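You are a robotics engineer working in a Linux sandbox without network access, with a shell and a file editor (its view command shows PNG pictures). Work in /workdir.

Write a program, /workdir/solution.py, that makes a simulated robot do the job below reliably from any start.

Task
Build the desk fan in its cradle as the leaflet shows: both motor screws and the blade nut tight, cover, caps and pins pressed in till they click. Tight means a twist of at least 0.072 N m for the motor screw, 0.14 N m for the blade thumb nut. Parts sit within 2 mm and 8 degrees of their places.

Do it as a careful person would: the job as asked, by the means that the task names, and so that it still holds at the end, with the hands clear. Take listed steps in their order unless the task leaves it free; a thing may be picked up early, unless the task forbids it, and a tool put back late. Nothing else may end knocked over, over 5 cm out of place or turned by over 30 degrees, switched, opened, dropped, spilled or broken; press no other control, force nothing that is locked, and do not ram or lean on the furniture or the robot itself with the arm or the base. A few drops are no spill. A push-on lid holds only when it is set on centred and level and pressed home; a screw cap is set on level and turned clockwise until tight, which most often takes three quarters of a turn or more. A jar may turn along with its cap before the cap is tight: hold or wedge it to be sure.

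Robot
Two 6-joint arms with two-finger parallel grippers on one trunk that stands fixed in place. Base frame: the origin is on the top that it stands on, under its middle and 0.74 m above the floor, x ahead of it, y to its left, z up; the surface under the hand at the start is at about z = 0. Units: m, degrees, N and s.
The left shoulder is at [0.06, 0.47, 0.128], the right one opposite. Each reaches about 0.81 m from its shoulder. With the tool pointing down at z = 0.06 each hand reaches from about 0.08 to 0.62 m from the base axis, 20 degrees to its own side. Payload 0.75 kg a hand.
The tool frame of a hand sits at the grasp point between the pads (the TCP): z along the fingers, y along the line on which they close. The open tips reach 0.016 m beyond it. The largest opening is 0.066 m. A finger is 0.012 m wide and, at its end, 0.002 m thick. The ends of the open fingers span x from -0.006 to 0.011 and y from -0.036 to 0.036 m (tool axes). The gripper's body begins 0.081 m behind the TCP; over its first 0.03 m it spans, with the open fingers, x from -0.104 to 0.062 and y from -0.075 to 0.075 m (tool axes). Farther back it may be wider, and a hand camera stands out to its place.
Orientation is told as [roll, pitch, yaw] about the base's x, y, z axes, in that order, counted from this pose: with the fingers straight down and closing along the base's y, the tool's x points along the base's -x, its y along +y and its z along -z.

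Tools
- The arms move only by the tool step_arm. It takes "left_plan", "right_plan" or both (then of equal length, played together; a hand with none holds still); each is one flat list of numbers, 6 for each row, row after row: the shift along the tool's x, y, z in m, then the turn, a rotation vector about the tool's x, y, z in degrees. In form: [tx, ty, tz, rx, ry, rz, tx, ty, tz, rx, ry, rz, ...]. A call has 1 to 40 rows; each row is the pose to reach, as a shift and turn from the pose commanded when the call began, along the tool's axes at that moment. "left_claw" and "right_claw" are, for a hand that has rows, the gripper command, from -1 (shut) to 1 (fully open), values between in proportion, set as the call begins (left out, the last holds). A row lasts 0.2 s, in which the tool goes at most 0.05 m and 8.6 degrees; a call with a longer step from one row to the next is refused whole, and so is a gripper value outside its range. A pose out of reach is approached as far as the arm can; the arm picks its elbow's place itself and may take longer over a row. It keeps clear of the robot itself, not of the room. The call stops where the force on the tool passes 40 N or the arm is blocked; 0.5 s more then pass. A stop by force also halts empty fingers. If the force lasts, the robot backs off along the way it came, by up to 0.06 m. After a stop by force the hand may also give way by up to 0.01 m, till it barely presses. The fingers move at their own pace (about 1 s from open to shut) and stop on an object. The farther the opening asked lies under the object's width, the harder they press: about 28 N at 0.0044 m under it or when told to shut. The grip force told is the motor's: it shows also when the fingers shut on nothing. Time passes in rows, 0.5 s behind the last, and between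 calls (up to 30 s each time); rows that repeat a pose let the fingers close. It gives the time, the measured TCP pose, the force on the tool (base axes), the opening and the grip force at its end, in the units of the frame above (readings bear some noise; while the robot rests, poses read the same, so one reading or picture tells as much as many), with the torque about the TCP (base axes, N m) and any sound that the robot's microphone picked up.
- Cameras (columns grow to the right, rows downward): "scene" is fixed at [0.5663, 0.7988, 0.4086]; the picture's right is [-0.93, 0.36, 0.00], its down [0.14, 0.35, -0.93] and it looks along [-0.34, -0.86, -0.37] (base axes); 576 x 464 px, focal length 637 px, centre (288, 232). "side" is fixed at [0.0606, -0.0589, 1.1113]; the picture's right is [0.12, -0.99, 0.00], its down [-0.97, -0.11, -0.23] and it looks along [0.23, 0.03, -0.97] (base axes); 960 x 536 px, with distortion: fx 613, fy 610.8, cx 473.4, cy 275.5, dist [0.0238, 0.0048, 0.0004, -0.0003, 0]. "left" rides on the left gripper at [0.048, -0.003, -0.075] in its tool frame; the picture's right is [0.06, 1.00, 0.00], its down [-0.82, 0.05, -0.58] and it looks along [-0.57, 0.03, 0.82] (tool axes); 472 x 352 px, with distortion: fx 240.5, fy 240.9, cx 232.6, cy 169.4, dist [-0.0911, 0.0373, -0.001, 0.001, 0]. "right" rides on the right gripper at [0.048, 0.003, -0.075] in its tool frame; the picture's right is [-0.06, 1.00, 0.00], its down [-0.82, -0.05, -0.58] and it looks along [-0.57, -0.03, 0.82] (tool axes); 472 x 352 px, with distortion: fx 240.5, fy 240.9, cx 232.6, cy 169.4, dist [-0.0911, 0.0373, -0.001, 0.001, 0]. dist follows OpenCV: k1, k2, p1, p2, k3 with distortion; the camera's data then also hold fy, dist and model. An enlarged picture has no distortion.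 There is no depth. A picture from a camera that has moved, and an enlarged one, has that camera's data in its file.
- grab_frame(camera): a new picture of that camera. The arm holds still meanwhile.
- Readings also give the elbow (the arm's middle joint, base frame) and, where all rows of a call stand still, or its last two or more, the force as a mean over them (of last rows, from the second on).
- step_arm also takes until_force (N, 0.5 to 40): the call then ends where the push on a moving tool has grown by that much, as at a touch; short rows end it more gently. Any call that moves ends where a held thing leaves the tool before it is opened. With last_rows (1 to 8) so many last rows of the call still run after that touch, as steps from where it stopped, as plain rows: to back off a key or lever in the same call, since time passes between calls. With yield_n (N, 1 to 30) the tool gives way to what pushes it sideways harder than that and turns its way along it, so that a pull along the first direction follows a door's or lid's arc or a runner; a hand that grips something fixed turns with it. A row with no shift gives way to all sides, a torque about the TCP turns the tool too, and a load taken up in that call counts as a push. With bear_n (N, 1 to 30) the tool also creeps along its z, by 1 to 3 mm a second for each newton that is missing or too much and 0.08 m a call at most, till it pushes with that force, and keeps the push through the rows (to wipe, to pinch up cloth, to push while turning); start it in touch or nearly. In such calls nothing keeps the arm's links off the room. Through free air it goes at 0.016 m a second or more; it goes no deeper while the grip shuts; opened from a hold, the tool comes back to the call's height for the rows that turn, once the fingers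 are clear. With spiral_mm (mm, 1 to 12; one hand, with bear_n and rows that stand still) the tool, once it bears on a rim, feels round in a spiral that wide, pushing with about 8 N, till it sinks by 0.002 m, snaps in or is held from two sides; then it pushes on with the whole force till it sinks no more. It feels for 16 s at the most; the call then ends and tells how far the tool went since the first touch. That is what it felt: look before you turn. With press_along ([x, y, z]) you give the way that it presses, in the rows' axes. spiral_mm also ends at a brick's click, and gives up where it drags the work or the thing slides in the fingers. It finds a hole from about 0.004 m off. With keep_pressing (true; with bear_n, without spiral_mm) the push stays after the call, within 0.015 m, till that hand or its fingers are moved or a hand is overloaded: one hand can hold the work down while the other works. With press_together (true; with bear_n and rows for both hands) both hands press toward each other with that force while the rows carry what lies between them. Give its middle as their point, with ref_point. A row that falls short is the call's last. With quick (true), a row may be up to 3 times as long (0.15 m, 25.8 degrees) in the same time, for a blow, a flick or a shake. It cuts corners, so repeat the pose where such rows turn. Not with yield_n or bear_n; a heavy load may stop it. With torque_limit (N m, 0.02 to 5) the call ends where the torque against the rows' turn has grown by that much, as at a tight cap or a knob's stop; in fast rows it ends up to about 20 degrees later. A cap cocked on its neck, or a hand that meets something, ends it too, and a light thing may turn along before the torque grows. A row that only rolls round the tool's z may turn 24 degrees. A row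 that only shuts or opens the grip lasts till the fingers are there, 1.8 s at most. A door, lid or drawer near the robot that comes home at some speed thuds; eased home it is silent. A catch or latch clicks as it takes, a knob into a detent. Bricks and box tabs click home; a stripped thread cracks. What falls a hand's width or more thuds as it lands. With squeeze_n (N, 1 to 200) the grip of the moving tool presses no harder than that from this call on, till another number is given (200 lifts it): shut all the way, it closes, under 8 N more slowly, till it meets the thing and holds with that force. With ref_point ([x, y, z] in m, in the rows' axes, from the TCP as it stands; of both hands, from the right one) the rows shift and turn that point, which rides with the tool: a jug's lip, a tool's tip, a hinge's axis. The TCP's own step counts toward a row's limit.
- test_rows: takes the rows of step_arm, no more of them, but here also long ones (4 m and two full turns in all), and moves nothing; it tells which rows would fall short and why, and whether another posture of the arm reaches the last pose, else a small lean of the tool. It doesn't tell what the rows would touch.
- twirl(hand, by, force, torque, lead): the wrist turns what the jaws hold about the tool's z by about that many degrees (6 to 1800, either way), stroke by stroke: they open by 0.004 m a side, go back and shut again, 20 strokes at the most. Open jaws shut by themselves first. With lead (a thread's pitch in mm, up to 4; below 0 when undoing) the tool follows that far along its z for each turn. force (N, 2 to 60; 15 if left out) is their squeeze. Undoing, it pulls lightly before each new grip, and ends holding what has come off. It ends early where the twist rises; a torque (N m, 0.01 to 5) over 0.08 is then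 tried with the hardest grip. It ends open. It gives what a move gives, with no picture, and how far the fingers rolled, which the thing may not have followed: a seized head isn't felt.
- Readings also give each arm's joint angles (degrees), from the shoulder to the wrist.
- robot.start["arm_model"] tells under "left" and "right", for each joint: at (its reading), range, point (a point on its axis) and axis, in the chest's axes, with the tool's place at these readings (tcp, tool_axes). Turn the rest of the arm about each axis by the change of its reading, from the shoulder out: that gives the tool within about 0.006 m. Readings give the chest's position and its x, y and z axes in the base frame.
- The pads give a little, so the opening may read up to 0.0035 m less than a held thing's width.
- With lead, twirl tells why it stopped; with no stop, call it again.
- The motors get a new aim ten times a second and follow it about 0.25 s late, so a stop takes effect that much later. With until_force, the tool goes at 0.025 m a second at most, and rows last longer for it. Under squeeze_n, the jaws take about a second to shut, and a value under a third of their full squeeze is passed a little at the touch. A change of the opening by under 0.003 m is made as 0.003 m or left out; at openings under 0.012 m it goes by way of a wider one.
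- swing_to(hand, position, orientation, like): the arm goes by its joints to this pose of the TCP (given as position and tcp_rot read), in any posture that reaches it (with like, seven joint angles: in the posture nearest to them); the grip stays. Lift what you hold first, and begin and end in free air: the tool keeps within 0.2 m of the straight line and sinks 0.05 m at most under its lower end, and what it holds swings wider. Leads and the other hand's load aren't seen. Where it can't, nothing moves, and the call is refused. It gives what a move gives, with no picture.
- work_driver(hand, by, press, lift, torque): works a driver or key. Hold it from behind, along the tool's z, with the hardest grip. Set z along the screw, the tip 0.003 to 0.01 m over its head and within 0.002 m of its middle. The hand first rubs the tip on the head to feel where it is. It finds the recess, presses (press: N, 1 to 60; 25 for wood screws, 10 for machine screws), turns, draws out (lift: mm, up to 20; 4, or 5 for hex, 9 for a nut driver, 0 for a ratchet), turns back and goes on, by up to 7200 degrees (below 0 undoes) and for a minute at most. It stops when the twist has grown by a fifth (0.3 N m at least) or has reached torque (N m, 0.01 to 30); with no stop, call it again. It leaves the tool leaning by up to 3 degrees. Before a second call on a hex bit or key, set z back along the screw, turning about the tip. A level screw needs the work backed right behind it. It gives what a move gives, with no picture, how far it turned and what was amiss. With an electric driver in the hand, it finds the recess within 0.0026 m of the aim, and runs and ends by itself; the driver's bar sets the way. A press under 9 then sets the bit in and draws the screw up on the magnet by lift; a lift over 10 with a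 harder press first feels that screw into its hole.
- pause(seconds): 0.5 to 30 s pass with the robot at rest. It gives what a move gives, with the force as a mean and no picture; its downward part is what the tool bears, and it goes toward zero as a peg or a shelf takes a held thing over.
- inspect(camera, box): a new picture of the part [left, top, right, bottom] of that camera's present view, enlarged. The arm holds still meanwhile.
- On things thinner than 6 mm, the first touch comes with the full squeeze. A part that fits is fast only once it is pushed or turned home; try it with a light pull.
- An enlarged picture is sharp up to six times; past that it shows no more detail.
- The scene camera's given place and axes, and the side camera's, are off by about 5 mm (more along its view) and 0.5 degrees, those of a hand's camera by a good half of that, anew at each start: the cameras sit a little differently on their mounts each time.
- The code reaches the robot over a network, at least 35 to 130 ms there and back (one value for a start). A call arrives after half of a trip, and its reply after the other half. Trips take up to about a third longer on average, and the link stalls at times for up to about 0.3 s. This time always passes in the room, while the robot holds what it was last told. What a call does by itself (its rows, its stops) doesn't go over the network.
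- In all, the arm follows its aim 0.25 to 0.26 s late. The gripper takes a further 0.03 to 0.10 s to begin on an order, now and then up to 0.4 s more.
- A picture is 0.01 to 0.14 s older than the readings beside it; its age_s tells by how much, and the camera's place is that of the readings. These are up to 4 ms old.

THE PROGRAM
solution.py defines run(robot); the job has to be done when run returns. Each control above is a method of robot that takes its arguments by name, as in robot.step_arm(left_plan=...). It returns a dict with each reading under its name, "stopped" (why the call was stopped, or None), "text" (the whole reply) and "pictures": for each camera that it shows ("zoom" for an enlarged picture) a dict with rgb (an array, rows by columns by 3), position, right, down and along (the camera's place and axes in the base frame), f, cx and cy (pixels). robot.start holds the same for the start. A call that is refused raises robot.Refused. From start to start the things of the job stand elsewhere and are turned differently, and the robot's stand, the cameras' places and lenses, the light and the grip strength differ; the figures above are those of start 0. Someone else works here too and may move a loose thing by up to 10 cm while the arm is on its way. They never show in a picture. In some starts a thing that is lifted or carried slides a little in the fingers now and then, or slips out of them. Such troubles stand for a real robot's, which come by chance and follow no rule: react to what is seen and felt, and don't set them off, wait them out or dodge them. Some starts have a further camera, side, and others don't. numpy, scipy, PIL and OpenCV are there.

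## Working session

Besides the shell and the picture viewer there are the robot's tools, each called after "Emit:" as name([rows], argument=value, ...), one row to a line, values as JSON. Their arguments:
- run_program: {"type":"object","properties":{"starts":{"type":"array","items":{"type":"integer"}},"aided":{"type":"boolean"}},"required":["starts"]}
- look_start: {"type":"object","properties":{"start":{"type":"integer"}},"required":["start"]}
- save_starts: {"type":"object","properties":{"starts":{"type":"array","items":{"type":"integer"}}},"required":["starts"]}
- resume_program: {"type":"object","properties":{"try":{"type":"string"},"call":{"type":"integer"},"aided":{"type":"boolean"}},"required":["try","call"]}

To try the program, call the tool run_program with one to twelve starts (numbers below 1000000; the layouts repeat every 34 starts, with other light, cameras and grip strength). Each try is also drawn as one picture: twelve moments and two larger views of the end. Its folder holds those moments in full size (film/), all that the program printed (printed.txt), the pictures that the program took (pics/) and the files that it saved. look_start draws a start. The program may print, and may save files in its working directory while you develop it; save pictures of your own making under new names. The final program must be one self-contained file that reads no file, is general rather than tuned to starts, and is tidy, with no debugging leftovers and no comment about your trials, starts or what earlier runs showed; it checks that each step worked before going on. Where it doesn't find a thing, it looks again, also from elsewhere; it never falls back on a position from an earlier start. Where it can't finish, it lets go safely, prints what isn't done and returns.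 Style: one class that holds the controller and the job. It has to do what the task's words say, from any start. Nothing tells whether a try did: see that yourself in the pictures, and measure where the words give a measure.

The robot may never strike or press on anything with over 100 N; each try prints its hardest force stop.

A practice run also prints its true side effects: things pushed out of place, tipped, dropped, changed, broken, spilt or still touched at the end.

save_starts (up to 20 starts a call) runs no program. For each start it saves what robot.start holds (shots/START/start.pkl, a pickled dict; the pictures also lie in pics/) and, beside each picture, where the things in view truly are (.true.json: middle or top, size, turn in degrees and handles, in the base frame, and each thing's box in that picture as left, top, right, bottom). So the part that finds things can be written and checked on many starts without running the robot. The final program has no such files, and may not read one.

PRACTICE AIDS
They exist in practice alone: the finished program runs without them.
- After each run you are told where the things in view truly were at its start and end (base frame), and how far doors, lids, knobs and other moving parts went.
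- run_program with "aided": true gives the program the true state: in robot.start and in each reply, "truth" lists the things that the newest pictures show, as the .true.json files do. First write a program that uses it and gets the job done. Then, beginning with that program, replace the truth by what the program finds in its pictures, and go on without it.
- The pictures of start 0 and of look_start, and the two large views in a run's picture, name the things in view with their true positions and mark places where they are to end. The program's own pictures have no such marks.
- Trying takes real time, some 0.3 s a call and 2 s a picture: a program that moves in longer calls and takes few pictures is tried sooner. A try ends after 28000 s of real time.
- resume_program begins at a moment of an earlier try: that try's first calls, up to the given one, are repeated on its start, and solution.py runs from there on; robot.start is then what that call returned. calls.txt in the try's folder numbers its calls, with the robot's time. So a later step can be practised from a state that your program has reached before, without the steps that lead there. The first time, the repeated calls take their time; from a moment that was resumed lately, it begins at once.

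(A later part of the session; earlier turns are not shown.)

```bash
cd /workdir; cat src/00_head.py src/10_models.py src/12_parts.py; wc -c src/15_tables.py
```

```text
"""Builds the desk fan in its cradle, in the order of the leaflet.

The arms' readings are too rough for the fits, so every grasp and every
insertion is steered by the hand cameras: edge models of the parts are fitted
to enlarged pictures, which gives the pose of the target and of the held part
relative to the fingers.

Poses are 4 x 4 matrices in metres. Part drawings are in millimetres.
"""
import contextlib
import itertools
from types import SimpleNamespace

import cv2
import numpy as np
from scipy.spatial.transform import Rotation

MM, DEG = 1e-3, np.pi / 180
UNITS = np.array([MM, MM, MM, DEG, DEG, DEG])
DOWN = np.diag([-1.0, 1.0, -1.0, 1.0])


# ---------------------------------------------------------------- geometry

def shift(x=0.0, y=0.0, z=0.0):
    pose = np.eye(4)
    pose[:3, 3] = x, y, z
    return pose


def turn(x=0.0, y=0.0, z=0.0):
    """The turn by a rotation vector in degrees."""
    return motion(np.radians([0, 0, 0, x, y, z]))


def motion(step):
    """The pose of a shift (m) and a rotation vector (rad)."""
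    pose = shift(*step[:3])
    pose[:3, :3] = cv2.Rodrigues(np.array(step[3:], float))[0]
    return pose


def step_of(pose):
    return np.r_[pose[:3, 3], Rotation.from_matrix(pose[:3, :3]).as_rotvec()]


def inverse(pose):
    back = np.eye(4)
    back[:3, :3] = pose[:3, :3].T
    back[:3, 3] = -pose[:3, :3].T @ pose[:3, 3]
    return back


def apply(pose, points):
    return np.asarray(points) @ pose[:3, :3].T + pose[:3, 3]


def norm(vectors):
    return np.linalg.norm(vectors, axis=-1)


def unit(vectors):
    return vectors / np.maximum(norm(vectors), 1e-12)[..., None]


def heading(pose):
    return np.degrees(np.arctan2(pose[1, 0], pose[0, 0]))


def tilt(pose):
    return np.degrees(np.arccos(np.clip(pose[2, 2], -1, 1)))


def lying(x, y, yaw=0.0, z=0.0):
    return shift(x, y, z) @ turn(z=yaw)


def lie(part, height, lean):
    """The pose of a part with its middle that high (mm) and its axis tilted that far."""
    return shift(z=height * MM) @ turn(y=lean) @ shift(*-part.model.middle)


def belly_down(pose):
    """The pose spun about its z till its x points as far up as it can."""
    return pose @ turn(z=np.degrees(np.arctan2(pose[2, 1], pose[2, 0])))


def raised(pose, height):
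    return shift(z=height) @ pose


def blend(start, end, share):
    return start @ motion(step_of(inverse(start) @ end) * share)


def hinge(axis, angles):
    poses = np.tile(np.eye(4), np.shape(angles) + (1, 1))
    a, b = (axis + 1) % 3, (axis + 2) % 3
    poses[..., a, a] = poses[..., b, b] = np.cos(angles)
    poses[..., b, a], poses[..., a, b] = np.sin(angles), -np.sin(angles)
    return poses


# -------------------------------------------------------------------- arms
# Joint angles are in radians and count the same way round for both arms.

AXES, CRANK = (2, 1, 1, 0, 1, 0), 0.05955
LINKS = (shift(), shift(), shift(CRANK, 0, 0.3) @ turn(y=-90), shift(0.3), shift(), shift())
FLANGE = shift(0.1997) @ turn(y=90)
LOWEST = np.radians([-150, -60, 20, -150, 14, -166])
HIGHEST = np.radians([150, 66, 165, 150, 120, 166])


def chain(base, angles):
    """The frames of the six joints and of the tool, for one or many postures."""
    frames, frame = [], base
    for link, axis, angle in zip(LINKS, AXES, np.moveaxis(np.asarray(angles), -1, 0)):
        frame = frame @ link @ hinge(axis, angle)
        frames.append(frame)
    return np.stack(frames + [frame @ FLANGE], -3)


def jacobian(frames, point):
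    axes = frames[np.arange(6), :3, AXES]
    return np.r_[np.cross(axes, point - frames[:6, :3, 3]).T, axes.T]


def posture(base, pose):
    """The joint angles that reach the tool pose, or None."""
    wrist = inverse(base) @ pose @ inverse(FLANGE)
    (x, y, z), upper = wrist[:3, 3], np.hypot(CRANK, 0.3)
    cosine = (x * x + y * y + z * z - upper ** 2 - 0.09) / (0.6 * upper)
    if abs(cosine) > 1:
        return None
    bend, crank, waist = np.arccos(cosine), np.arctan2(CRANK, 0.3), np.arctan2(y, x)
    lift = np.arctan2(np.hypot(x, y), z) - np.arctan2(0.3 * np.sin(bend), upper + 0.3 * cosine)
    rest = hinge(1, np.pi / 2 - lift - bend) @ hinge(2, -waist) @ wrist
    angles = np.array([waist, lift - crank, bend + crank, np.arctan2(rest[1, 0], -rest[2, 0]),
                       np.arccos(np.clip(rest[0, 0], -1, 1)), np.arctan2(rest[0, 1], rest[0, 2])])
    return angles if (angles > LOWEST).all() and (angles < HIGHEST).all() else None


# ------------------------------------------------------------ part drawings
# A tint is the mix of red, green and blue in which a face stands out from
# what lies beyond its edge.

LIGHT, DARK = (0.3, 0.4, 0.3), (-0.3, -0.4, -0.3)
GREEN, ORANGE, TEAL = (-1, 1, 0), (0.7, -0.35, -0.35), (-1, 0.5, 0.5)
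BRASS, ROSY, BLUE = (0.7, 0.3, -1), (1, 0, 0), (-0.7, -0.3, 1)
ANY = (0, 0, 0)


def disc(r, x=0.0, y=0.0):
    a = np.linspace(0, 2 * np.pi, 72, endpoint=False)
    return np.c_[x + r * np.cos(a), y + r * np.sin(a)]


def oblong(x0, x1, y0, y1, r=0.0):
    x0, x1, y0, y1 = min(x0, x1), max(x0, x1), min(y0, y1), max(y0, y1)
    arcs = np.split(disc(r), 4)
    corners = [(x1 - r, y1 - r), (x0 + r, y1 - r), (x0 + r, y0 + r), (x1 - r, y0 + r)]
    return np.vstack([np.vstack([arcs[i], arcs[(i + 1) % 4][:1]]) + c for i, c in enumerate(corners)])


def drawing(step, faces=(), tubes=(), lines=(), floor=0.0):
    """An edge model with a relief map that tells what the part hides.

    faces: (height, tint, outline, holes...), seen from above; no tint, no edges.
    tubes: (start, end, start radius, end radius, tint), seen by their outlines.
    lines: (tint, points...), with the face on their left.
    floor: the height under which the faces hide nothing.
    """
    lines = list(lines)
    for z, tint, outline, *holes in faces:
        if tint is not None:
            lines += [rim(tint, z, loop) for loop in [outline] + [hole[::-1] for hole in holes]]
    points, tangents, tints = [np.zeros((0, 3))], [np.zeros((0, 3))], []
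    for tint, *path in lines:
        path = np.array(path, float)
        run = np.r_[0, np.cumsum(norm(np.diff(path, axis=0)))]
        count = max(int(round(run[-1] / step)), 2)
        at = (np.arange(count) + 0.5) * run[-1] / count
        piece = np.searchsorted(run, at) - 1
        along = unit(path[piece + 1] - path[piece])
        points.append(path[piece] + along * (at - run[piece])[:, None])
        tangents.append(along)
        tints += [tint] * count
    relief = np.full((800, 800), -np.inf, np.float32)
    for z, _, *loops in sorted(faces, key=lambda face: face[0]):
        mask = np.zeros(relief.shape, np.uint8)
        cv2.fillPoly(mask, [np.round((loop * 2 + 400) * 16).astype(np.int32) for loop in loops], 1, shift=4)
        relief[cv2.erode(mask, np.ones((3, 3), np.uint8)) > 0] = z * MM
    tubes = [(np.array(a) * MM, np.array(b) * MM, ra * MM, rb * MM, tint) for a, b, ra, rb, tint in tubes]
    points = np.vstack(points) * MM
    return SimpleNamespace(points=points, tangents=np.vstack(tangents), tints=np.array(tints, float).reshape(-1, 3),
                           tubes=tubes, relief=relief, step=step * MM, floor=floor * MM,
                           top=max(float(relief.max()), 0.0), doubt=0.3 * MM / np.ptp(points, axis=0).max(),
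                           middle=np.array([0, 0, (points[:, 2].min() + points[:, 2].max()) / 2]))


def post(r, z0, z1, tint, x=0.0, y=0.0):
    return (x, y, z0), (x, y, z1), r, r, tint


def rim(tint, z, loop):
    return (tint, *np.c_[np.vstack([loop, loop[:1]]), np.full(len(loop) + 1, z)])


def round_about(points, count):
    """Copies of the points, turned evenly about z."""
    points = np.array(points, float)
    return [points @ turn(z=360 * i / count)[:points.shape[1], :points.shape[1]].T for i in range(count)]


CORNERS = list(itertools.product((1, -1), repeat=2))


def cradle_drawing():
    faces, tubes, lines = [(8, LIGHT, oblong(-79.5, 79.5, -111.5, 111.5)), (5.8, LIGHT, oblong(116.9, 149.2, -118, 118))], [], []
    for a, b in CORNERS:
        bracket = np.array([(77.65, 68.4), (77.65, 106.8), (40.4, 106.8), (40.4, 99.95), (70.8, 99.95), (70.8, 68.4)]) * (a, b)
        faces += [(8, DARK, bracket[::a * b]), (17, None, bracket)]
        lines.append((DARK, *np.c_[bracket[:3], [24.2] * 3][::a * b]))
    for y in range(-100, 101, 40):
        faces += [(30, None, disc(6.8, 133.05, y)), (5.8, DARK, disc(6.8, 133.05, y))]
        tubes.append(post(6.8, 5.8, 30, DARK, 133.05, y))
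    return drawing(2.5, faces, tubes, lines)


def housing_drawing():
    shell = oblong(-70, 70, -99, 99, 6)
    faces = [(46, LIGHT, shell, oblong(-66.8, 66.8, -37.8, 95.7, 1), oblong(-66.8, 66.8, -95.7, -41, 1)),
             (0.9, GREEN, shell), (39, None, oblong(-69, 69, -98, -39)),
             (38.2, LIGHT, disc(66.6, 0, 29), disc(64.15, 0, 29)), (15.1, LIGHT, disc(17.3, 0, 29), disc(15, 0, 29))]
    faces += [(46, LIGHT, disc(7.5, 58 * a, 29 + 58 * b), disc(3.5, 58 * a, 29 + 58 * b)) for a, b in CORNERS]
    faces += [(22.2, LIGHT, disc(6.1, x, 29), disc(2.8, x, 29)) for x in (26, -26)]
    return drawing(1.5, faces)


def motor_drawing():
    ear = disc(7.2, 26)[np.r_[-22:23]]
    faces = [(24.3, ANY, disc(13.2)), (24.3, None, disc(14)), (27.1, BRASS, disc(5.9)), (46, None, disc(3)), (0, DARK, disc(14))]
    lines = []
    for s in (1, -1):
        faces.append((21.4, None, s * np.vstack([(10, -9.1), (20, -7.1), ear, (20, 7.1), (10, 9.1)]), disc(3.3, 26 * s)))
        lines += [(LIGHT, *np.c_[s * ear, [21.4] * len(ear)]), rim(LIGHT, 21.4, disc(3.3, 26 * s)[::-1]),
                  (LIGHT, (12 * s, -9.1 * s, 21.4), (20 * s, -7.1 * s, 21.4)),
                  (LIGHT, (20 * s, 7.1 * s, 21.4), (12 * s, 9.1 * s, 21.4))]
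    return drawing(1, faces, [post(3, 29, 44, ANY)], lines)


def tipped_motor_drawing():
    tubes = [post(14, 0, 23.5, ANY), post(3, 27.1, 45.5, ANY), post(5.9, 24.3, 27.1, BRASS)]
    return drawing(1, (), tubes, [rim(ANY, z, disc(r)) for z, r in ((0, 14), (24.3, 13.2), (27.1, 5.9), (46, 2.5))])


def screw_drawing():
    rims = [rim(ANY, z, disc(r)) for z, r in ((17, 2.85), (17, 3.6), (15.7, 4.5), (12.9, 4.5), (0.8, 2.4))]
    return drawing(0.5, (), [post(4.5, 12.9, 15.7, ANY), post(2.48, 0.8, 12.9, ANY)], rims)


def rotor_drawing():
    blade = [(27, -17, 1.6), (49.2, -22.2, 1.6), (59.2, -14.7, 1.6), (59.9, 11.9, 10), (51.2, 16.9, 10), (13, 0.6, 10)]
    lines = [(LIGHT, *edge) for edge in round_about(blade, 5) + round_about(np.c_[disc(13)[1:11], [10] * 10], 5)]
    faces = [(6, None, face) for face in round_about([(13, -4), (56, 0), (59.9, 11.9), (51.2, 16.9), (13, 0.6)], 5)]
    return drawing(1.5, faces + [(10, None, disc(13))], (), lines + [rim(LIGHT, 10, disc(3)[::-1])])


def nut_drawing():
    a = np.linspace(0, 2 * np.pi, 120, endpoint=False)
    lobes = (12.4 + 0.58 * np.cos(10 * a))[:, None] * np.c_[np.cos(a), np.sin(a)]
    return drawing(1, [(14, ORANGE, lobes), (2.5, ORANGE, lobes)], [post(12.8, 2.5, 14, ORANGE)])


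def battery_drawing():
    return drawing(1.5, [(18, ROSY, oblong(-20.1, 20.1, -8.2, 8.2)), (17.5, None, oblong(-32.5, 32.5, -9.2, 9.2))],
                   [((-30, y, 9), (30, y, 9), 9.2, 9.2, TEAL) for y in (9.2, -9.2)])


def board_drawing():
    faces = [(1.6, GREEN, oblong(-22, 22, -17, 17), disc(1.9, 16), disc(1.9, -16)), (11, (1, -0.5, 0.5), disc(8.2)), (28, None, disc(2.9))]
    return drawing(1, faces, [post(2.9, 12, 25, BRASS)], [rim(BRASS, 28, disc(1.6))])


def cover_drawing():
    shell = oblong(-70, 70, -28.5, 28.5, 6)
    return drawing(1.5, [(19, LIGHT, shell, disc(4.2, 38, -1.6)), (6, LIGHT, shell)])


def wheel_drawing():
    return drawing(1, [(13, ANY, disc(12.7)), (10, None, disc(14.2)), (0, ANY, disc(14.1))], [post(13.9, 0, 11, ANY)])


def guard_drawing():
    shell = oblong(-70, 70, -70, 70, 6)
    return drawing(1.5, [(19, LIGHT, shell, disc(64.1), *[disc(4.4, 58.2 * a, 58.2 * b) for a, b in CORNERS]),
                         (6, LIGHT, shell), (19, None, disc(65)), (28.2, LIGHT, disc(20.1), disc(16.5))])


def pin_drawing():
    tubes = [post(6.45, 23.5, 30.5, ANY), post(2.7, 2.6, 23.5, ANY), ((0, 0, 0), (0, 0, 2.6), 1.4, 2.7, ANY)]
    return drawing(0.8, (), tubes, [rim(ANY, 32, disc(5.4)), rim(ANY, 23.5, disc(6.45)), rim(ANY, 0, disc(1.4))])


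def hub_drawing():
    pale = (0, 0.3, 0.7)
    return drawing(1.2, [(9.2, ORANGE, disc(19.1)), (5.8, ORANGE, disc(19.1))], (),
                   [rim(pale, 11, disc(11.4)), rim(pale, 11, disc(10.6)[::-1])])


def driver_drawing():
    """The electric driver, from the tip of its bit."""
    cross = np.vstack(round_about([(5.2, -1.3), (5.2, 1.3), (1.3, 1.3)], 4))
    pad = [(-21.2, y, z) for y, z in ((12.8, 126.3), (12.8, 189.8), (-12.8, 189.8), (-12.8, 126.3), (12.8, 126.3))]
    tubes = [post(5.5, 120, 214, BLUE, 15.5 * a, 15.5 * b) for a, b in CORNERS]
    tubes += [post(3.3, 26, 60, DARK), post(3, 13, 24, DARK), ((0, 0, 0), (0, 0, 8), 0.8, 2.4, DARK)]
    return drawing(2, [(219, None, oblong(-20.5, 20.5, -20.5, 20.5, 5.5))], tubes, [rim(LIGHT, 220, cross), (BLUE, *pad)], 116)


def part(name, model, blocks, fold, level, hold, width, spare=16, closings=None, lies=(), holds=()):
    """A kind of part, with its origin in the middle of its underside.

    blocks: the room it takes, as in BENCH. fold: how often it repeats in a full turn (0: round).
    level: the height of its plainest edges as it lies on the bench.
    hold: where the fingers' ends go; width: how wide it is there; spare: how much wider they open.
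    closings: the turns about z of the line on which they close, from y.
    lies: for a part with a head and a shank, how it may lie: the height of its middle and the tilt of its axis.
    holds: where it is then held: how far along its axis, the width there, how far under the axis, at what cost.
    """
    balls = [np.c_[model.points, np.full(len(model.points), MM)][::max(len(model.points) // 70, 1)]]
    balls += [np.linspace((*a, ra), (*b, rb), 4) for a, b, ra, rb, _ in model.tubes]
    balls = np.vstack(balls)
    return SimpleNamespace(name=name, model=model, blocks=np.array(blocks, float), balls=balls, fold=fold, level=level,
                           radius=(norm(balls[:, :2]) + balls[:, 3]).max(),
                           hold=np.array(hold) * MM, width=width * MM, spare=spare * MM, lies=lies, holds=holds,
                           closings=np.arange(0, 360, 15) if closings is None else closings)


def round_block(r, top):
    return 0, 0, 0, r, r, r, top


CRADLE = cradle_drawing()
LEAFLET = drawing(5, (), (), [(LIGHT, (85, 210, 152), (0, 210, 5), (0, -210, 5), (85, -210, 152))])
WHIRL = drawing(5, [(10, LIGHT, disc(61))])
ACROSS = (0, 180)
HOUSING = part("housing", housing_drawing(), [(0, 0, 0, 70, 99, 6, 46)], 1, 43, (0, 29, 6.5), 34.6,
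               closings=(0, 180, 20, 160, 200, 340, 40, 140, 220, 320))
MOTOR = part("motor", motor_drawing(), [round_block(14, 27), (0, 0, 0, 33.2, 7.2, 7, 21.4), round_block(3, 46)], 2, 23,
             (0, 0, 14.5), 28, closings=(0, 180, 12, 168, 192, 348))
TIPPED_MOTOR = part("tipped motor", tipped_motor_drawing(), [round_block(14, 46)], 0, 14, (0, 0, 37), 6, 12,
                    lies=[(14, 90), (22, 90)], holds=[(38, 6, 4, 0)])
SCREW = part("motor screw", screw_drawing(), [round_block(4.5, 17)], 0, 4, (0, 0, 12.5), 9, 10,
             lies=[(3.7, 80), (11.7, 80), (8.1, 180)], holds=[(14.3, 9, 3, 0)])
BLADES = [(*apply(turn(z=yaw), (x, y, 0))[:2], yaw, length, width, 4, 10) for yaw in range(0, 360, 72)
          for x, y, length, width in ((49, -2.5, 11, 19.5), (29, -4, 10, 13))]
ROTOR = part("rotor", rotor_drawing(), [round_block(20, 10), *BLADES], 5, 6, (0, 0, 6.6), 26, 6)
NUT = part("blade nut", nut_drawing(), [round_block(13, 14)], 10, 13, (0, 0, 4), 25.5, closings=np.arange(0, 360, 18))
BATTERY = part("battery", battery_drawing(), [(0, 0, 0, 33, 18.5, 6, 18)], 2, 13, (0, 0, 5.5), 37, closings=ACROSS)
BOARD = part("speed board", board_drawing(), [(0, 0, 0, 22, 17, 0, 13), round_block(3, 28)], 2, 3,
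             (0, 0, 4.5), 16.4, 12)
COVER = part("battery cover", cover_drawing(), [(0, 0, 0, 70, 28.5, 6, 19)], 1, 19, (0, 0, 9), 57, 9, ACROSS)
WHEEL = part("speed wheel cap", wheel_drawing(), [round_block(14, 13)], 0, 11, (0, 0, 4), 27.6)
GUARD = part("front guard", guard_drawing(), [(0, 0, 0, 70, 70, 6, 19), round_block(20, 28)], 4, 21, (0, 0, 21.5), 40)
PIN = part("push pin", pin_drawing(), [round_block(6.5, 32)], 0, 5, (0, 0, 27), 12.9, 10,
           lies=[(5, 80), (13, 80), (8, 97), (11, 63), (16, 180)], holds=[(27, 12.9, 4.5, 0), (18, 5.4, 3.5, 2), (10, 5.4, 2.5, 4)])
HUB = part("hub cap", hub_drawing(), [round_block(19.1, 11)], 0, 10, (0, 0, 4), 38.2)
DRIVER = part("electric driver", driver_drawing(), [(0, 0, 0, 21, 21, 5, 220)], 1, 220, (0, 0, 157), 42, 24)
3192 src/15_tables.py
```

```bash
cd /workdir; cat src/15_tables.py src/20_robot.py
```

```text
# A finger as a wedge of half spaces (x, y from the pad outward, z | limit), a little oversize.
FINGER_WEDGE = np.array([[1, 0, 0.39, 0.0158], [-1, 0, 0.39, 0.0100], [0, -1, -0.02, -0.0002],
                         [0, 1, 0.42, 0.0100], [0, 1, 0, 0.028], [1, 0, 0, 0.032], [0, 0, 1, 0.0172],
                         [0, 0, -1, 0.09]])
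# The robot as balls (frame, x, y, z, radius in mm); a finger's y counts from its pad.
BODY = np.array([(1, 0, 0, z, 55) for z in (110, 180, 250, 300)] + [(2, 0, 0, 0, 55)]
                + [(2, x, 0, 0, 40) for x in range(60, 301, 48)] + [(6, 0, 0, z, 42) for z in (-160, -120)]
                + [(6, x, y, -86, 20) for x in (-8, 8) for y in range(-60, 61, 24)]
                + [(6, 51, 0, -74, 19), (6, 35, 0, -100, 22), (6, -55, 0, -135, 32)]
                + [(6, x, y, z, 22) for x, z in ((-98, -113), (-76, -116), (-92, -138)) for y in (-10, 10)], float)
FINGER = np.array([(x, 1 + 0.28 * back, 15 - back, 1 + 0.19 * back) for back in (0, 3, 7, 12, 19, 28, 40, 55)
                   for x in np.linspace(-1.9 - 0.21 * back, 6.9 + 0.12 * back, 3)])
# How far (degrees) friction lets each joint trail its aim.
PLAY = np.radians([0.1, 0.65, 0.3, 0.13, 0.15, 0.13])
STIFFNESS = np.array([80, 265, 227, 10, 37, 10])
FINGER_ENDS = np.array([3, 0, 16]) * MM
# Nearer than this to the axis of its waist, an arm's wrist can't be steered.
WRIST_OUT = 0.085
PARKED = np.radians([-50, -18, 112, 0, 80, 0])
# How far (mm, degrees) an arm's stand, its joint zeros and its camera may be off.
DOUBT = np.r_[np.array([60, 60, 2, 0.5, 0.5, 1.2]) * UNITS, np.radians([0.01, 0.4, 0.4, 3, 2.5, 2.5]),
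              np.array([3, 3, 3.5, 0.25, 0.25, 0.25]) * UNITS]

# The bench round the cradle as blocks: x, y, yaw, half length, half width, corner radius, top (mm).
BENCH = {
    "back wall": [(925, 0, 0, 500, 1500, 0, 2000)],
    "side wall": [(0, -1097, 0, 1500, 500, 0, 2000)],
    "leaflet": [(400, 0, 0, 250 - 25 * i, 270, 0, 45 * (i + 1)) for i in range(6)],
    "spares": [(360, 450, 0, 62, 150, 0, 55)],
    "stand": [(37.5, 423.5, 0, 98, 36, 0, 70), (78, 425, 0, 18, 18, 18, 205)],
    "plate": [(0, 0, 0, 79.5, 111.5, 0, 8)],
    "brackets": [(x * a, y * b, 0, dx, dy, 0, 24.2) for a in (1, -1) for b in (1, -1)
                 for x, y, dx, dy in ((74.2, 87.6, 3.5, 19.2), (59, 103.4, 18.6, 3.5))],
    "rack": [(133, 0, 0, 16, 118, 0, 6)] + [(133, y, 0, 7, 7, 7, 38 if y > 50 else 32) for y in range(-100, 101, 40)],
}
# Round its own base the robot refuses to take a hand into this block.
KEEP_OUT = np.array([(0, 0, 0, 100, 81, 49, 85)], float)
# Where a screw's tip is in each post of the rack.
POSTS = np.array([(133.05, y, 21) for y in range(100, -101, -40)]) * MM
LYING_SLACK = 6, 6, 6, 14, 14, 0.01
RING = np.c_[disc(0.015)[::9], np.zeros(8)]
BENCH_TOP = SimpleNamespace(part=None, pose=shift())
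AREA = (-330, 400), (-600, 520)
SPOTS = [(x, y) for i, y in enumerate((0.4, 0.23, 0.07, -0.1, -0.26, -0.4, -0.53))
         for x in (-0.23, -0.07, 0.11, 0.28)[::(-1) ** i]
         if not (x > 0.2 and abs(y) < 0.15 or x < 0 and y > 0.3 or x < -0.2 and y < -0.3)] + [(-0.18, -0.52)]


class Trouble(Exception):
    """A step didn't work out."""


class FanBuilder:
    def __init__(self, robot):
        self.robot, self.reply = robot, robot.start
        self.random = np.random.default_rng(0)
        self.blocks = {name: np.array(blocks, float) for name, blocks in BENCH.items()}
        self.left, self.right = self.arms = [self.new_arm("left", 1), self.new_arm("right", -1)]
        self.things, self.heard, self.shaft = [], [], None
        self.add_thing(DRIVER, shift(-0.0045, 0.424, 0.006))
        self.note(robot.start)
        self.note_stands()

    def new_arm(self, name, side):
        lens = self.reply["pictures"][name]
        arm = SimpleNamespace(name=name, side=side, stand=shift(0.06, side * 0.47, 0.128), load=None,
                              signs=np.array([-side, 1, 1, -side, 1, -side]), aim=self.told_pose(name),
                              lag=np.array([PLAY, -PLAY]), way=np.zeros(6, int), errors=np.zeros(18), sights=[],
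                              size=np.array(lens["rgb"].shape[1::-1]), lens=lens,
                              parked=PARKED * (side, 1, 1, 1, 1, 1), adrift=False)
        arm.told_mount = inverse(arm.aim) @ self.told_camera(lens)
        arm.base, arm.zeros, arm.mount = self.geometry(arm, arm.errors)
        return arm

    # -------------------------------------------------------------- readings

    def told_pose(self, name):
        pose = shift(*self.reply[name + "_position"])
        pose[:3, :3] = Rotation.from_euler("xyz", self.reply[name + "_tcp_rot"], degrees=True).as_matrix()
        return pose @ DOWN

    @staticmethod
    def told_camera(shot):
        pose = shift(*shot["position"])
        pose[:3, :3] = Rotation.from_matrix(np.c_[shot["right"], shot["down"], shot["along"]]).as_matrix()
        return pose

    @staticmethod
    def geometry(arm, errors):
        """The shoulder's pose in the cradle's frame, the joint zeros and the camera's mount."""
        return shift(-0.293, 0.02) @ arm.stand @ motion(errors[:6]), errors[6:12], arm.told_mount @ motion(errors[12:])

    def told_angles(self, arm, pose):
        """The read joint angles, sharpened by a read tool pose."""
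        angles = np.radians(np.delete(self.reply[arm.name + "_joint angles"], 2)) * arm.signs
        frames = chain(arm.stand, angles)
        miss = np.r_[pose[:3, 3] - frames[6, :3, 3], step_of(pose @ inverse(frames[6]))[3:]]
        weight = np.array([20, 20, 20, 3, 3, 3])
        rows = np.r_[jacobian(frames, pose[:3, 3]) * weight[:, None], np.eye(6)]
        return angles + np.linalg.lstsq(rows, np.r_[miss * weight, np.zeros(6)], rcond=None)[0]

    def note(self, reply):
        self.reply = reply
        self.heard.append(reply.get("heard") or "")
        for arm in self.arms:
            arm.read = self.told_angles(arm, self.told_pose(arm.name))
            arm.width = reply[arm.name + "_width"]
        return reply

    def note_stands(self):
        middle = (self.left.base[:2, 3] + self.right.base[:2, 3]) / 2 / MM
        self.blocks["pole"] = np.array([(middle[0] - 60, middle[1], 0, 58, 58, 58, 40),
                                        (middle[0] - 70, middle[1], 0, 40, 30, 10, 2000)])
        for arm in self.arms:
            x, y = arm.base[:2, 3] / MM
            self.blocks[arm.name + " base"] = np.array([(x, y, 0, 104, 104, 90, 25), (x, y, 0, 72, 72, 72, 160),
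                                                        (x - 140, y, 0, 60, 50, 0, 90)])

    @staticmethod
    def angles(arm):
        return arm.read + arm.zeros

    def tool(self, arm):
        """Where the tool truly is, in the cradle's frame."""
        return chain(arm.base, self.angles(arm))[6]

    def other(self, arm):
        return self.right if arm is self.left else self.left

    # ------------------------------------------------------------ clearances

    def balls(self, arm, angles, width, load):
        """Centres (posture, ball) and radii of the arm's body, then its fingers, then its load."""
        fingers = np.vstack([(FINGER * MM + (0, width / 2, 0, 0)) * (1, side, 1, 1) for side in (1, -1)])
        balls = [BODY[:, 1:] * MM, fingers]
        if load is not None:
            balls.append(np.c_[apply(load.pose, load.part.balls[:, :3]), load.part.balls[:, 3]])
        balls = np.vstack(balls)
        owners = np.r_[BODY[:, 0], np.full(len(balls) - len(BODY), 6)].astype(int)
        frames = chain(arm.base, np.atleast_2d(angles))[:, owners]
        return np.einsum("nbij,bj->nbi", frames[..., :3, :3], balls[:, :3]) + frames[..., :3, 3], balls[:, 3]

    def gaps(self, centres, ignore=(), blocks=None):
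        """The distance from each point to the nearest block."""
        if blocks is None:
            blocks = np.vstack([blocks for name, blocks in self.blocks.items() if name not in ignore])
        x, y, yaw, length, width, corner, top = (blocks * (MM, MM, DEG, MM, MM, MM, MM)).T
        dx, dy = centres[..., :1] - x, centres[..., 1:2] - y
        u = np.abs(dx * np.cos(yaw) + dy * np.sin(yaw)) - length + corner
        v = np.abs(dy * np.cos(yaw) - dx * np.sin(yaw)) - width + corner
        beside = np.hypot(np.maximum(u, 0), np.maximum(v, 0)) + np.minimum(np.maximum(u, v), 0) - corner
        above = centres[..., 2:] - top
        inside = np.minimum(np.maximum(beside, above), 0)
        return (np.hypot(np.maximum(beside, 0), np.maximum(above, 0)) + inside).min(-1)

    def clearance(self, arm, angles, width=None, load=None, touching=None, alone=False):
        """For each posture the least gaps of the arm's body and of its fingers with their load.

        touching: the blocks that fingers and load may touch, as they then may the table.
        """
        width = arm.width if width is None else width
        centres, radii = self.balls(arm, angles, width, load)
        count = len(BODY)
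        body = np.minimum(self.gaps(centres[:, :count]), centres[:, :count, 2])
        tips = self.gaps(centres[:, count:], touching or ())
        gaps = np.c_[body, np.minimum(tips, centres[:, count:, 2]) if touching is None else tips] - radii
        hand, upper = slice(11, None), slice(0, 3)
        own = norm(centres[:, hand, None] - centres[:, None, upper]) - radii[hand, None] - radii[upper]
        gaps[:, hand] = np.minimum(gaps[:, hand], own.min(2))
        if norm(centres[:, count, :2] - arm.base[:2, 3]).min() < 0.25:
            told = self.balls(arm, angles - arm.zeros, width, None)[0][:, hand] - (*arm.base[:2, 3], 0)
            barred = (self.gaps(told, blocks=KEEP_OUT) - radii[hand][:told.shape[1]]).min(1)
            gaps[:, 1] = np.minimum(gaps[:, 1], barred)
        if not alone:
            mate = self.other(arm)
            others, sizes = self.balls(mate, self.angles(mate), mate.width, mate.load)
            near = norm(others[0, :, None] - centres[:, 13]).min(1) < 0.5
            if near.any():
                apart = norm(centres[:, :, None] - others[0, near]) - sizes[near] - radii[:, None]
                gaps = np.minimum(gaps, apart.min(2) - 8 * MM)
        frames = chain(arm.base, np.atleast_2d(angles))
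        gaps[:, 0] = ((frames[:, 4, :3, 3] - frames[:, 0, :3, 3]) * frames[:, 0, :3, 0]).sum(1) - WRIST_OUT
        return gaps[:, :count].min(1), gaps[:, count:].min(1)

    def room(self, arm, angles, **options):
        return np.minimum(*self.clearance(arm, angles, load=arm.load, **options))

    # ---------------------------------------------------------------- moving

    @staticmethod
    def spread_out(arm, corners, stride):
        """Postures along the joint-space path, at most a stride (m, or 3 rad per m) apart."""
        path = [corners[0]]
        for start, end in zip(corners, corners[1:]):
            tools = chain(arm.base, np.linspace(start, end, 9))[:, 6]
            turns = norm(np.diff(tools[:, :3, :3], axis=0).reshape(8, 9)) / np.sqrt(2)
            longest = max(norm(np.diff(tools[:, :3, 3], axis=0)).max(), turns.max() / 3, np.abs(end - start).max() / 32)
            path += list(np.linspace(start, end, int(8 * longest / stride) + 2)[1:])

    def route(self, arm, goal, margin=18 * MM):
        """The corners of a free joint-space path to the goal."""
        start = self.angles(arm)
        ends = self.room(arm, [start, goal])

        def free(corners):
            path = self.spread_out(arm, corners, 0.02)
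            away = [np.abs(path - end).max(1) * 0.08 for end in (start, goal)]
            needed = np.minimum(margin, np.minimum(ends[0] + away[0], ends[1] + away[1]) - 2 * MM)
            return (self.room(arm, path) > needed).all()

        def lifted(angles, height):
            higher = posture(arm.base, raised(chain(arm.base, angles)[6], height))
            return angles - (0, height * 2, 0, 0, 0, 0) if higher is None else higher

        if free([start, goal]):
            return [start, goal]
        hubs = np.array([lifted(end, height) for end in (start, goal) for height in (0.04, 0.1, 0.18)])
        centres = np.vstack([hubs, hubs[[1, 4]].mean(0), start, goal, arm.parked])
        outward, inward, tried = [], [], set()
        for spread in (0.1, 0.15, 0.2, 0.3, 0.4, 0.5, 0.6):
            hubs = hubs[self.room(arm, hubs) > min(margin, ends.min() + 5 * MM)]
            outward += [tuple(hub) for hub in hubs if free([start, hub])]
            inward += [tuple(hub) for hub in hubs if free([hub, goal])]
            ways = [np.array([start, *pair, goal]) for pair in set(itertools.product(outward, inward)) - tried]
            for way in sorted(ways, key=lambda way: norm(np.diff(way, axis=0)).sum())[:40]:
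                tried.add((tuple(way[1]), tuple(way[2])))
                if free(way[1:3]):
                    return way
            hubs = np.clip(self.random.normal(np.tile(centres, (3, 1)), spread), LOWEST, HIGHEST)
        raise Trouble(f"no free way for the {arm.name} arm")

    def step(self, arm, rows, **options):
        try:
            stopped = self.note(self.robot.step_arm(**{arm.name + "_plan": rows}, **options))["stopped"]
        except self.robot.Refused as refusal:
            raise Trouble(f"a move was refused: {refusal}") from refusal
        if stopped:
            self.halt(stopped)

    def halt(self, reason):
        for arm in self.arms:
            arm.aim, arm.adrift = self.told_pose(arm.name), True
        raise Trouble(reason)

    def anchor(self, arm):
        """Makes the robot's aim known again after a stop, by a swing to where the arm is."""
        orientation = Rotation.from_matrix((arm.aim @ DOWN)[:3, :3]).as_euler("xyz", degrees=True)
        with contextlib.suppress(self.robot.Refused):
            reply = self.robot.swing_to(hand=arm.name, position=arm.aim[:3, 3].tolist(), orientation=orientation.tolist(),
                                        like=list(self.reply[arm.name + "_joint angles"]))
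            arm.adrift = bool(self.note(reply)["stopped"])

    def send(self, arm, poses, **options):
        """Commands the poses, given as the robot reads them, one to a row."""
        if arm.adrift:
            self.anchor(arm)
        while poses:
            rows = [step_of(inverse(arm.aim) @ pose) / (1, 1, 1, DEG, DEG, DEG) for pose in poses[:40]]
            rows = list(itertools.takewhile(lambda row: norm(row[3:]) < 165, rows))
            self.step(arm, np.ravel(rows).tolist(), **options)
            arm.aim, poses = poses[len(rows) - 1], poses[len(rows):]

    def aim_at(self, arm, aims, **options):
        """Commands the joint angles, given as the robot reads them."""
        poses = [arm.aim]
        for pose in chain(arm.stand, aims)[:, 6]:
            step = step_of(inverse(poses[-1]) @ pose)
            count = int(max(norm(step[:3]) / 0.049, norm(step[3:]) / (8.5 * DEG))) + 1
            poses += [blend(poses[-1], pose, (i + 1) / count) for i in range(count)]
        self.send(arm, poses[1:], **options)

    def drive(self, arm, path, push=0.0, rest=0, learn=True, **options):
        """Runs through the postures, each joint aimed ahead by what friction holds it back."""
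        aims, before = [], self.angles(arm)
        for angles in path:
            change = angles - before
            arm.way = np.where(np.abs(change) > 0.08 * DEG, change > 0, arm.way).astype(int)
            aims.append(angles - arm.zeros - arm.lag[arm.way, range(6)])
            before = np.where(np.abs(change) > 0.08 * DEG, angles, before)
        aims[-1] = aims[-1] + push
        self.aim_at(arm, aims + aims[-1:] * rest, **options)
        if np.abs(self.angles(arm) - path[-1]).max() > 15 * DEG:
            self.halt(f"the {arm.name} arm didn't follow")
        if learn:
            miss = np.clip(self.angles(arm) - path[-1], -1.2 * DEG, 1.2 * DEG)
            arm.lag[arm.way, range(6)] += 0.55 * miss
            arm.lag[1 - arm.way, range(6)] += 0.25 * miss
            middle, play = arm.lag.mean(0), np.clip((arm.lag[0] - arm.lag[1]) / 2, 0.5 * PLAY, 1.6 * PLAY)
            arm.lag = np.array([middle + play, middle - play])

    def travel(self, arm, pose, rest=1):
        """Takes the tool to the pose through free air."""
        goal = pose if np.ndim(pose) == 1 else posture(arm.base, pose)
        if goal is None:
            raise Trouble(f"out of the {arm.name} arm's reach")
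        path = self.spread_out(arm, self.route(arm, goal), 0.04 if arm.load is None else 0.018)
        ease = [path[-1] + (path[-2] - path[-1]) * 0.25] if len(path) > 2 else []
        self.drive(arm, [*path[1:-1], *ease, goal], rest=rest)

    def line(self, arm, pose, stride):
        start = self.tool(arm)
        step = step_of(inverse(start) @ pose)
        count = int(max(norm(step[:3]), norm(step[3:]) / 4) / stride) + 1
        path = [posture(arm.base, blend(start, pose, (i + 1) / count)) for i in range(count)]
        if path[-1] is None:
            raise Trouble(f"out of the {arm.name} arm's reach")
        return [angles for angles in path if angles is not None]

    def glide(self, arm, pose, stride=0.012, **options):
        """Takes the tool straight to the pose."""
        self.drive(arm, self.line(arm, pose, stride), **options)

    def settle(self, arm, pose, within=0.5, point=FINGER_ENDS, height=1.2, tries=10):
        """Nudges the arm till a point of the tool is that near (mm) to its place, sideways and in height."""
        lag = arm.lag.copy()
        for attempt in range(tries + 1):
            miss = (apply(self.tool(arm), point) - apply(pose, point)) / MM
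            if attempt > 2 and norm(miss) > 6:
                arm.lag = lag
                raise Trouble(f"something holds the {arm.name} arm back")
            if norm(miss[:2]) < within and abs(miss[2]) < height or attempt == tries:
                return norm(miss[:2])
            self.glide(arm, pose, rest=1)

    def roll(self, arm, angle, stride=23, rest=0, sink=0.0, **options):
        """Turns the last joint alone, clockwise as seen from behind; returns how far it trails (degrees)."""
        shares = np.linspace(0, 1, int(abs(angle) / stride) + 2)[1:].tolist() + [1] * rest
        self.send(arm, [arm.aim @ turn(z=angle * share) @ shift(z=sink * share) for share in shares], **options)
        return np.degrees(self.told_angles(arm, arm.aim)[5] - arm.read[5])

    def set_claw(self, arm, width):
        self.step(arm, [0.0] * 6, **{arm.name + "_claw": float(np.clip(width / 0.033 - 1, -1, 1))})

    def park(self, arm):
        if np.abs(self.angles(arm) - arm.parked).max() > 4 * DEG:
            self.travel(arm, arm.parked, rest=0)

    def pushing(self, arm, point, force):
        """The joint offsets that make the arm push down at a point with that force."""
        return -force * jacobian(chain(arm.base, self.angles(arm)), point)[2] / STIFFNESS

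    def relax(self, arm):
        """Aims the arm at where it is, so that it pushes no more."""
        self.drive(arm, [self.angles(arm)], push=arm.lag[arm.way, range(6)] - arm.lag.mean(0), rest=1, learn=False)

    def press(self, arm, goal, point, forces, rest=3):
        """Pushes down with each force in turn, keeping the tool plumb with the goal; yields after each.

        point: where it pushes, in the tool's frame. What it yields is how far (mm) that is above its goal.
        """
        def height():
            return apply(self.tool(arm), point)[2] - apply(goal, point)[2]

        trim = np.zeros(6)
        for force in forces:
            plumb = posture(arm.base, raised(goal, height()))
            if plumb is None:
                raise Trouble(f"out of the {arm.name} arm's reach")
            trim = np.clip(trim + 0.7 * (plumb - self.angles(arm)), -1.5 * DEG, 1.5 * DEG)
            push = self.pushing(arm, apply(goal, point), force)
            friction = arm.lag.mean(0) + np.array([0, -1, -1, 0, 0, 0]) * np.sign(push) * PLAY
            self.aim_at(arm, [plumb - arm.zeros - friction + push + trim] * (1 + rest))
            yield height() / MM
```

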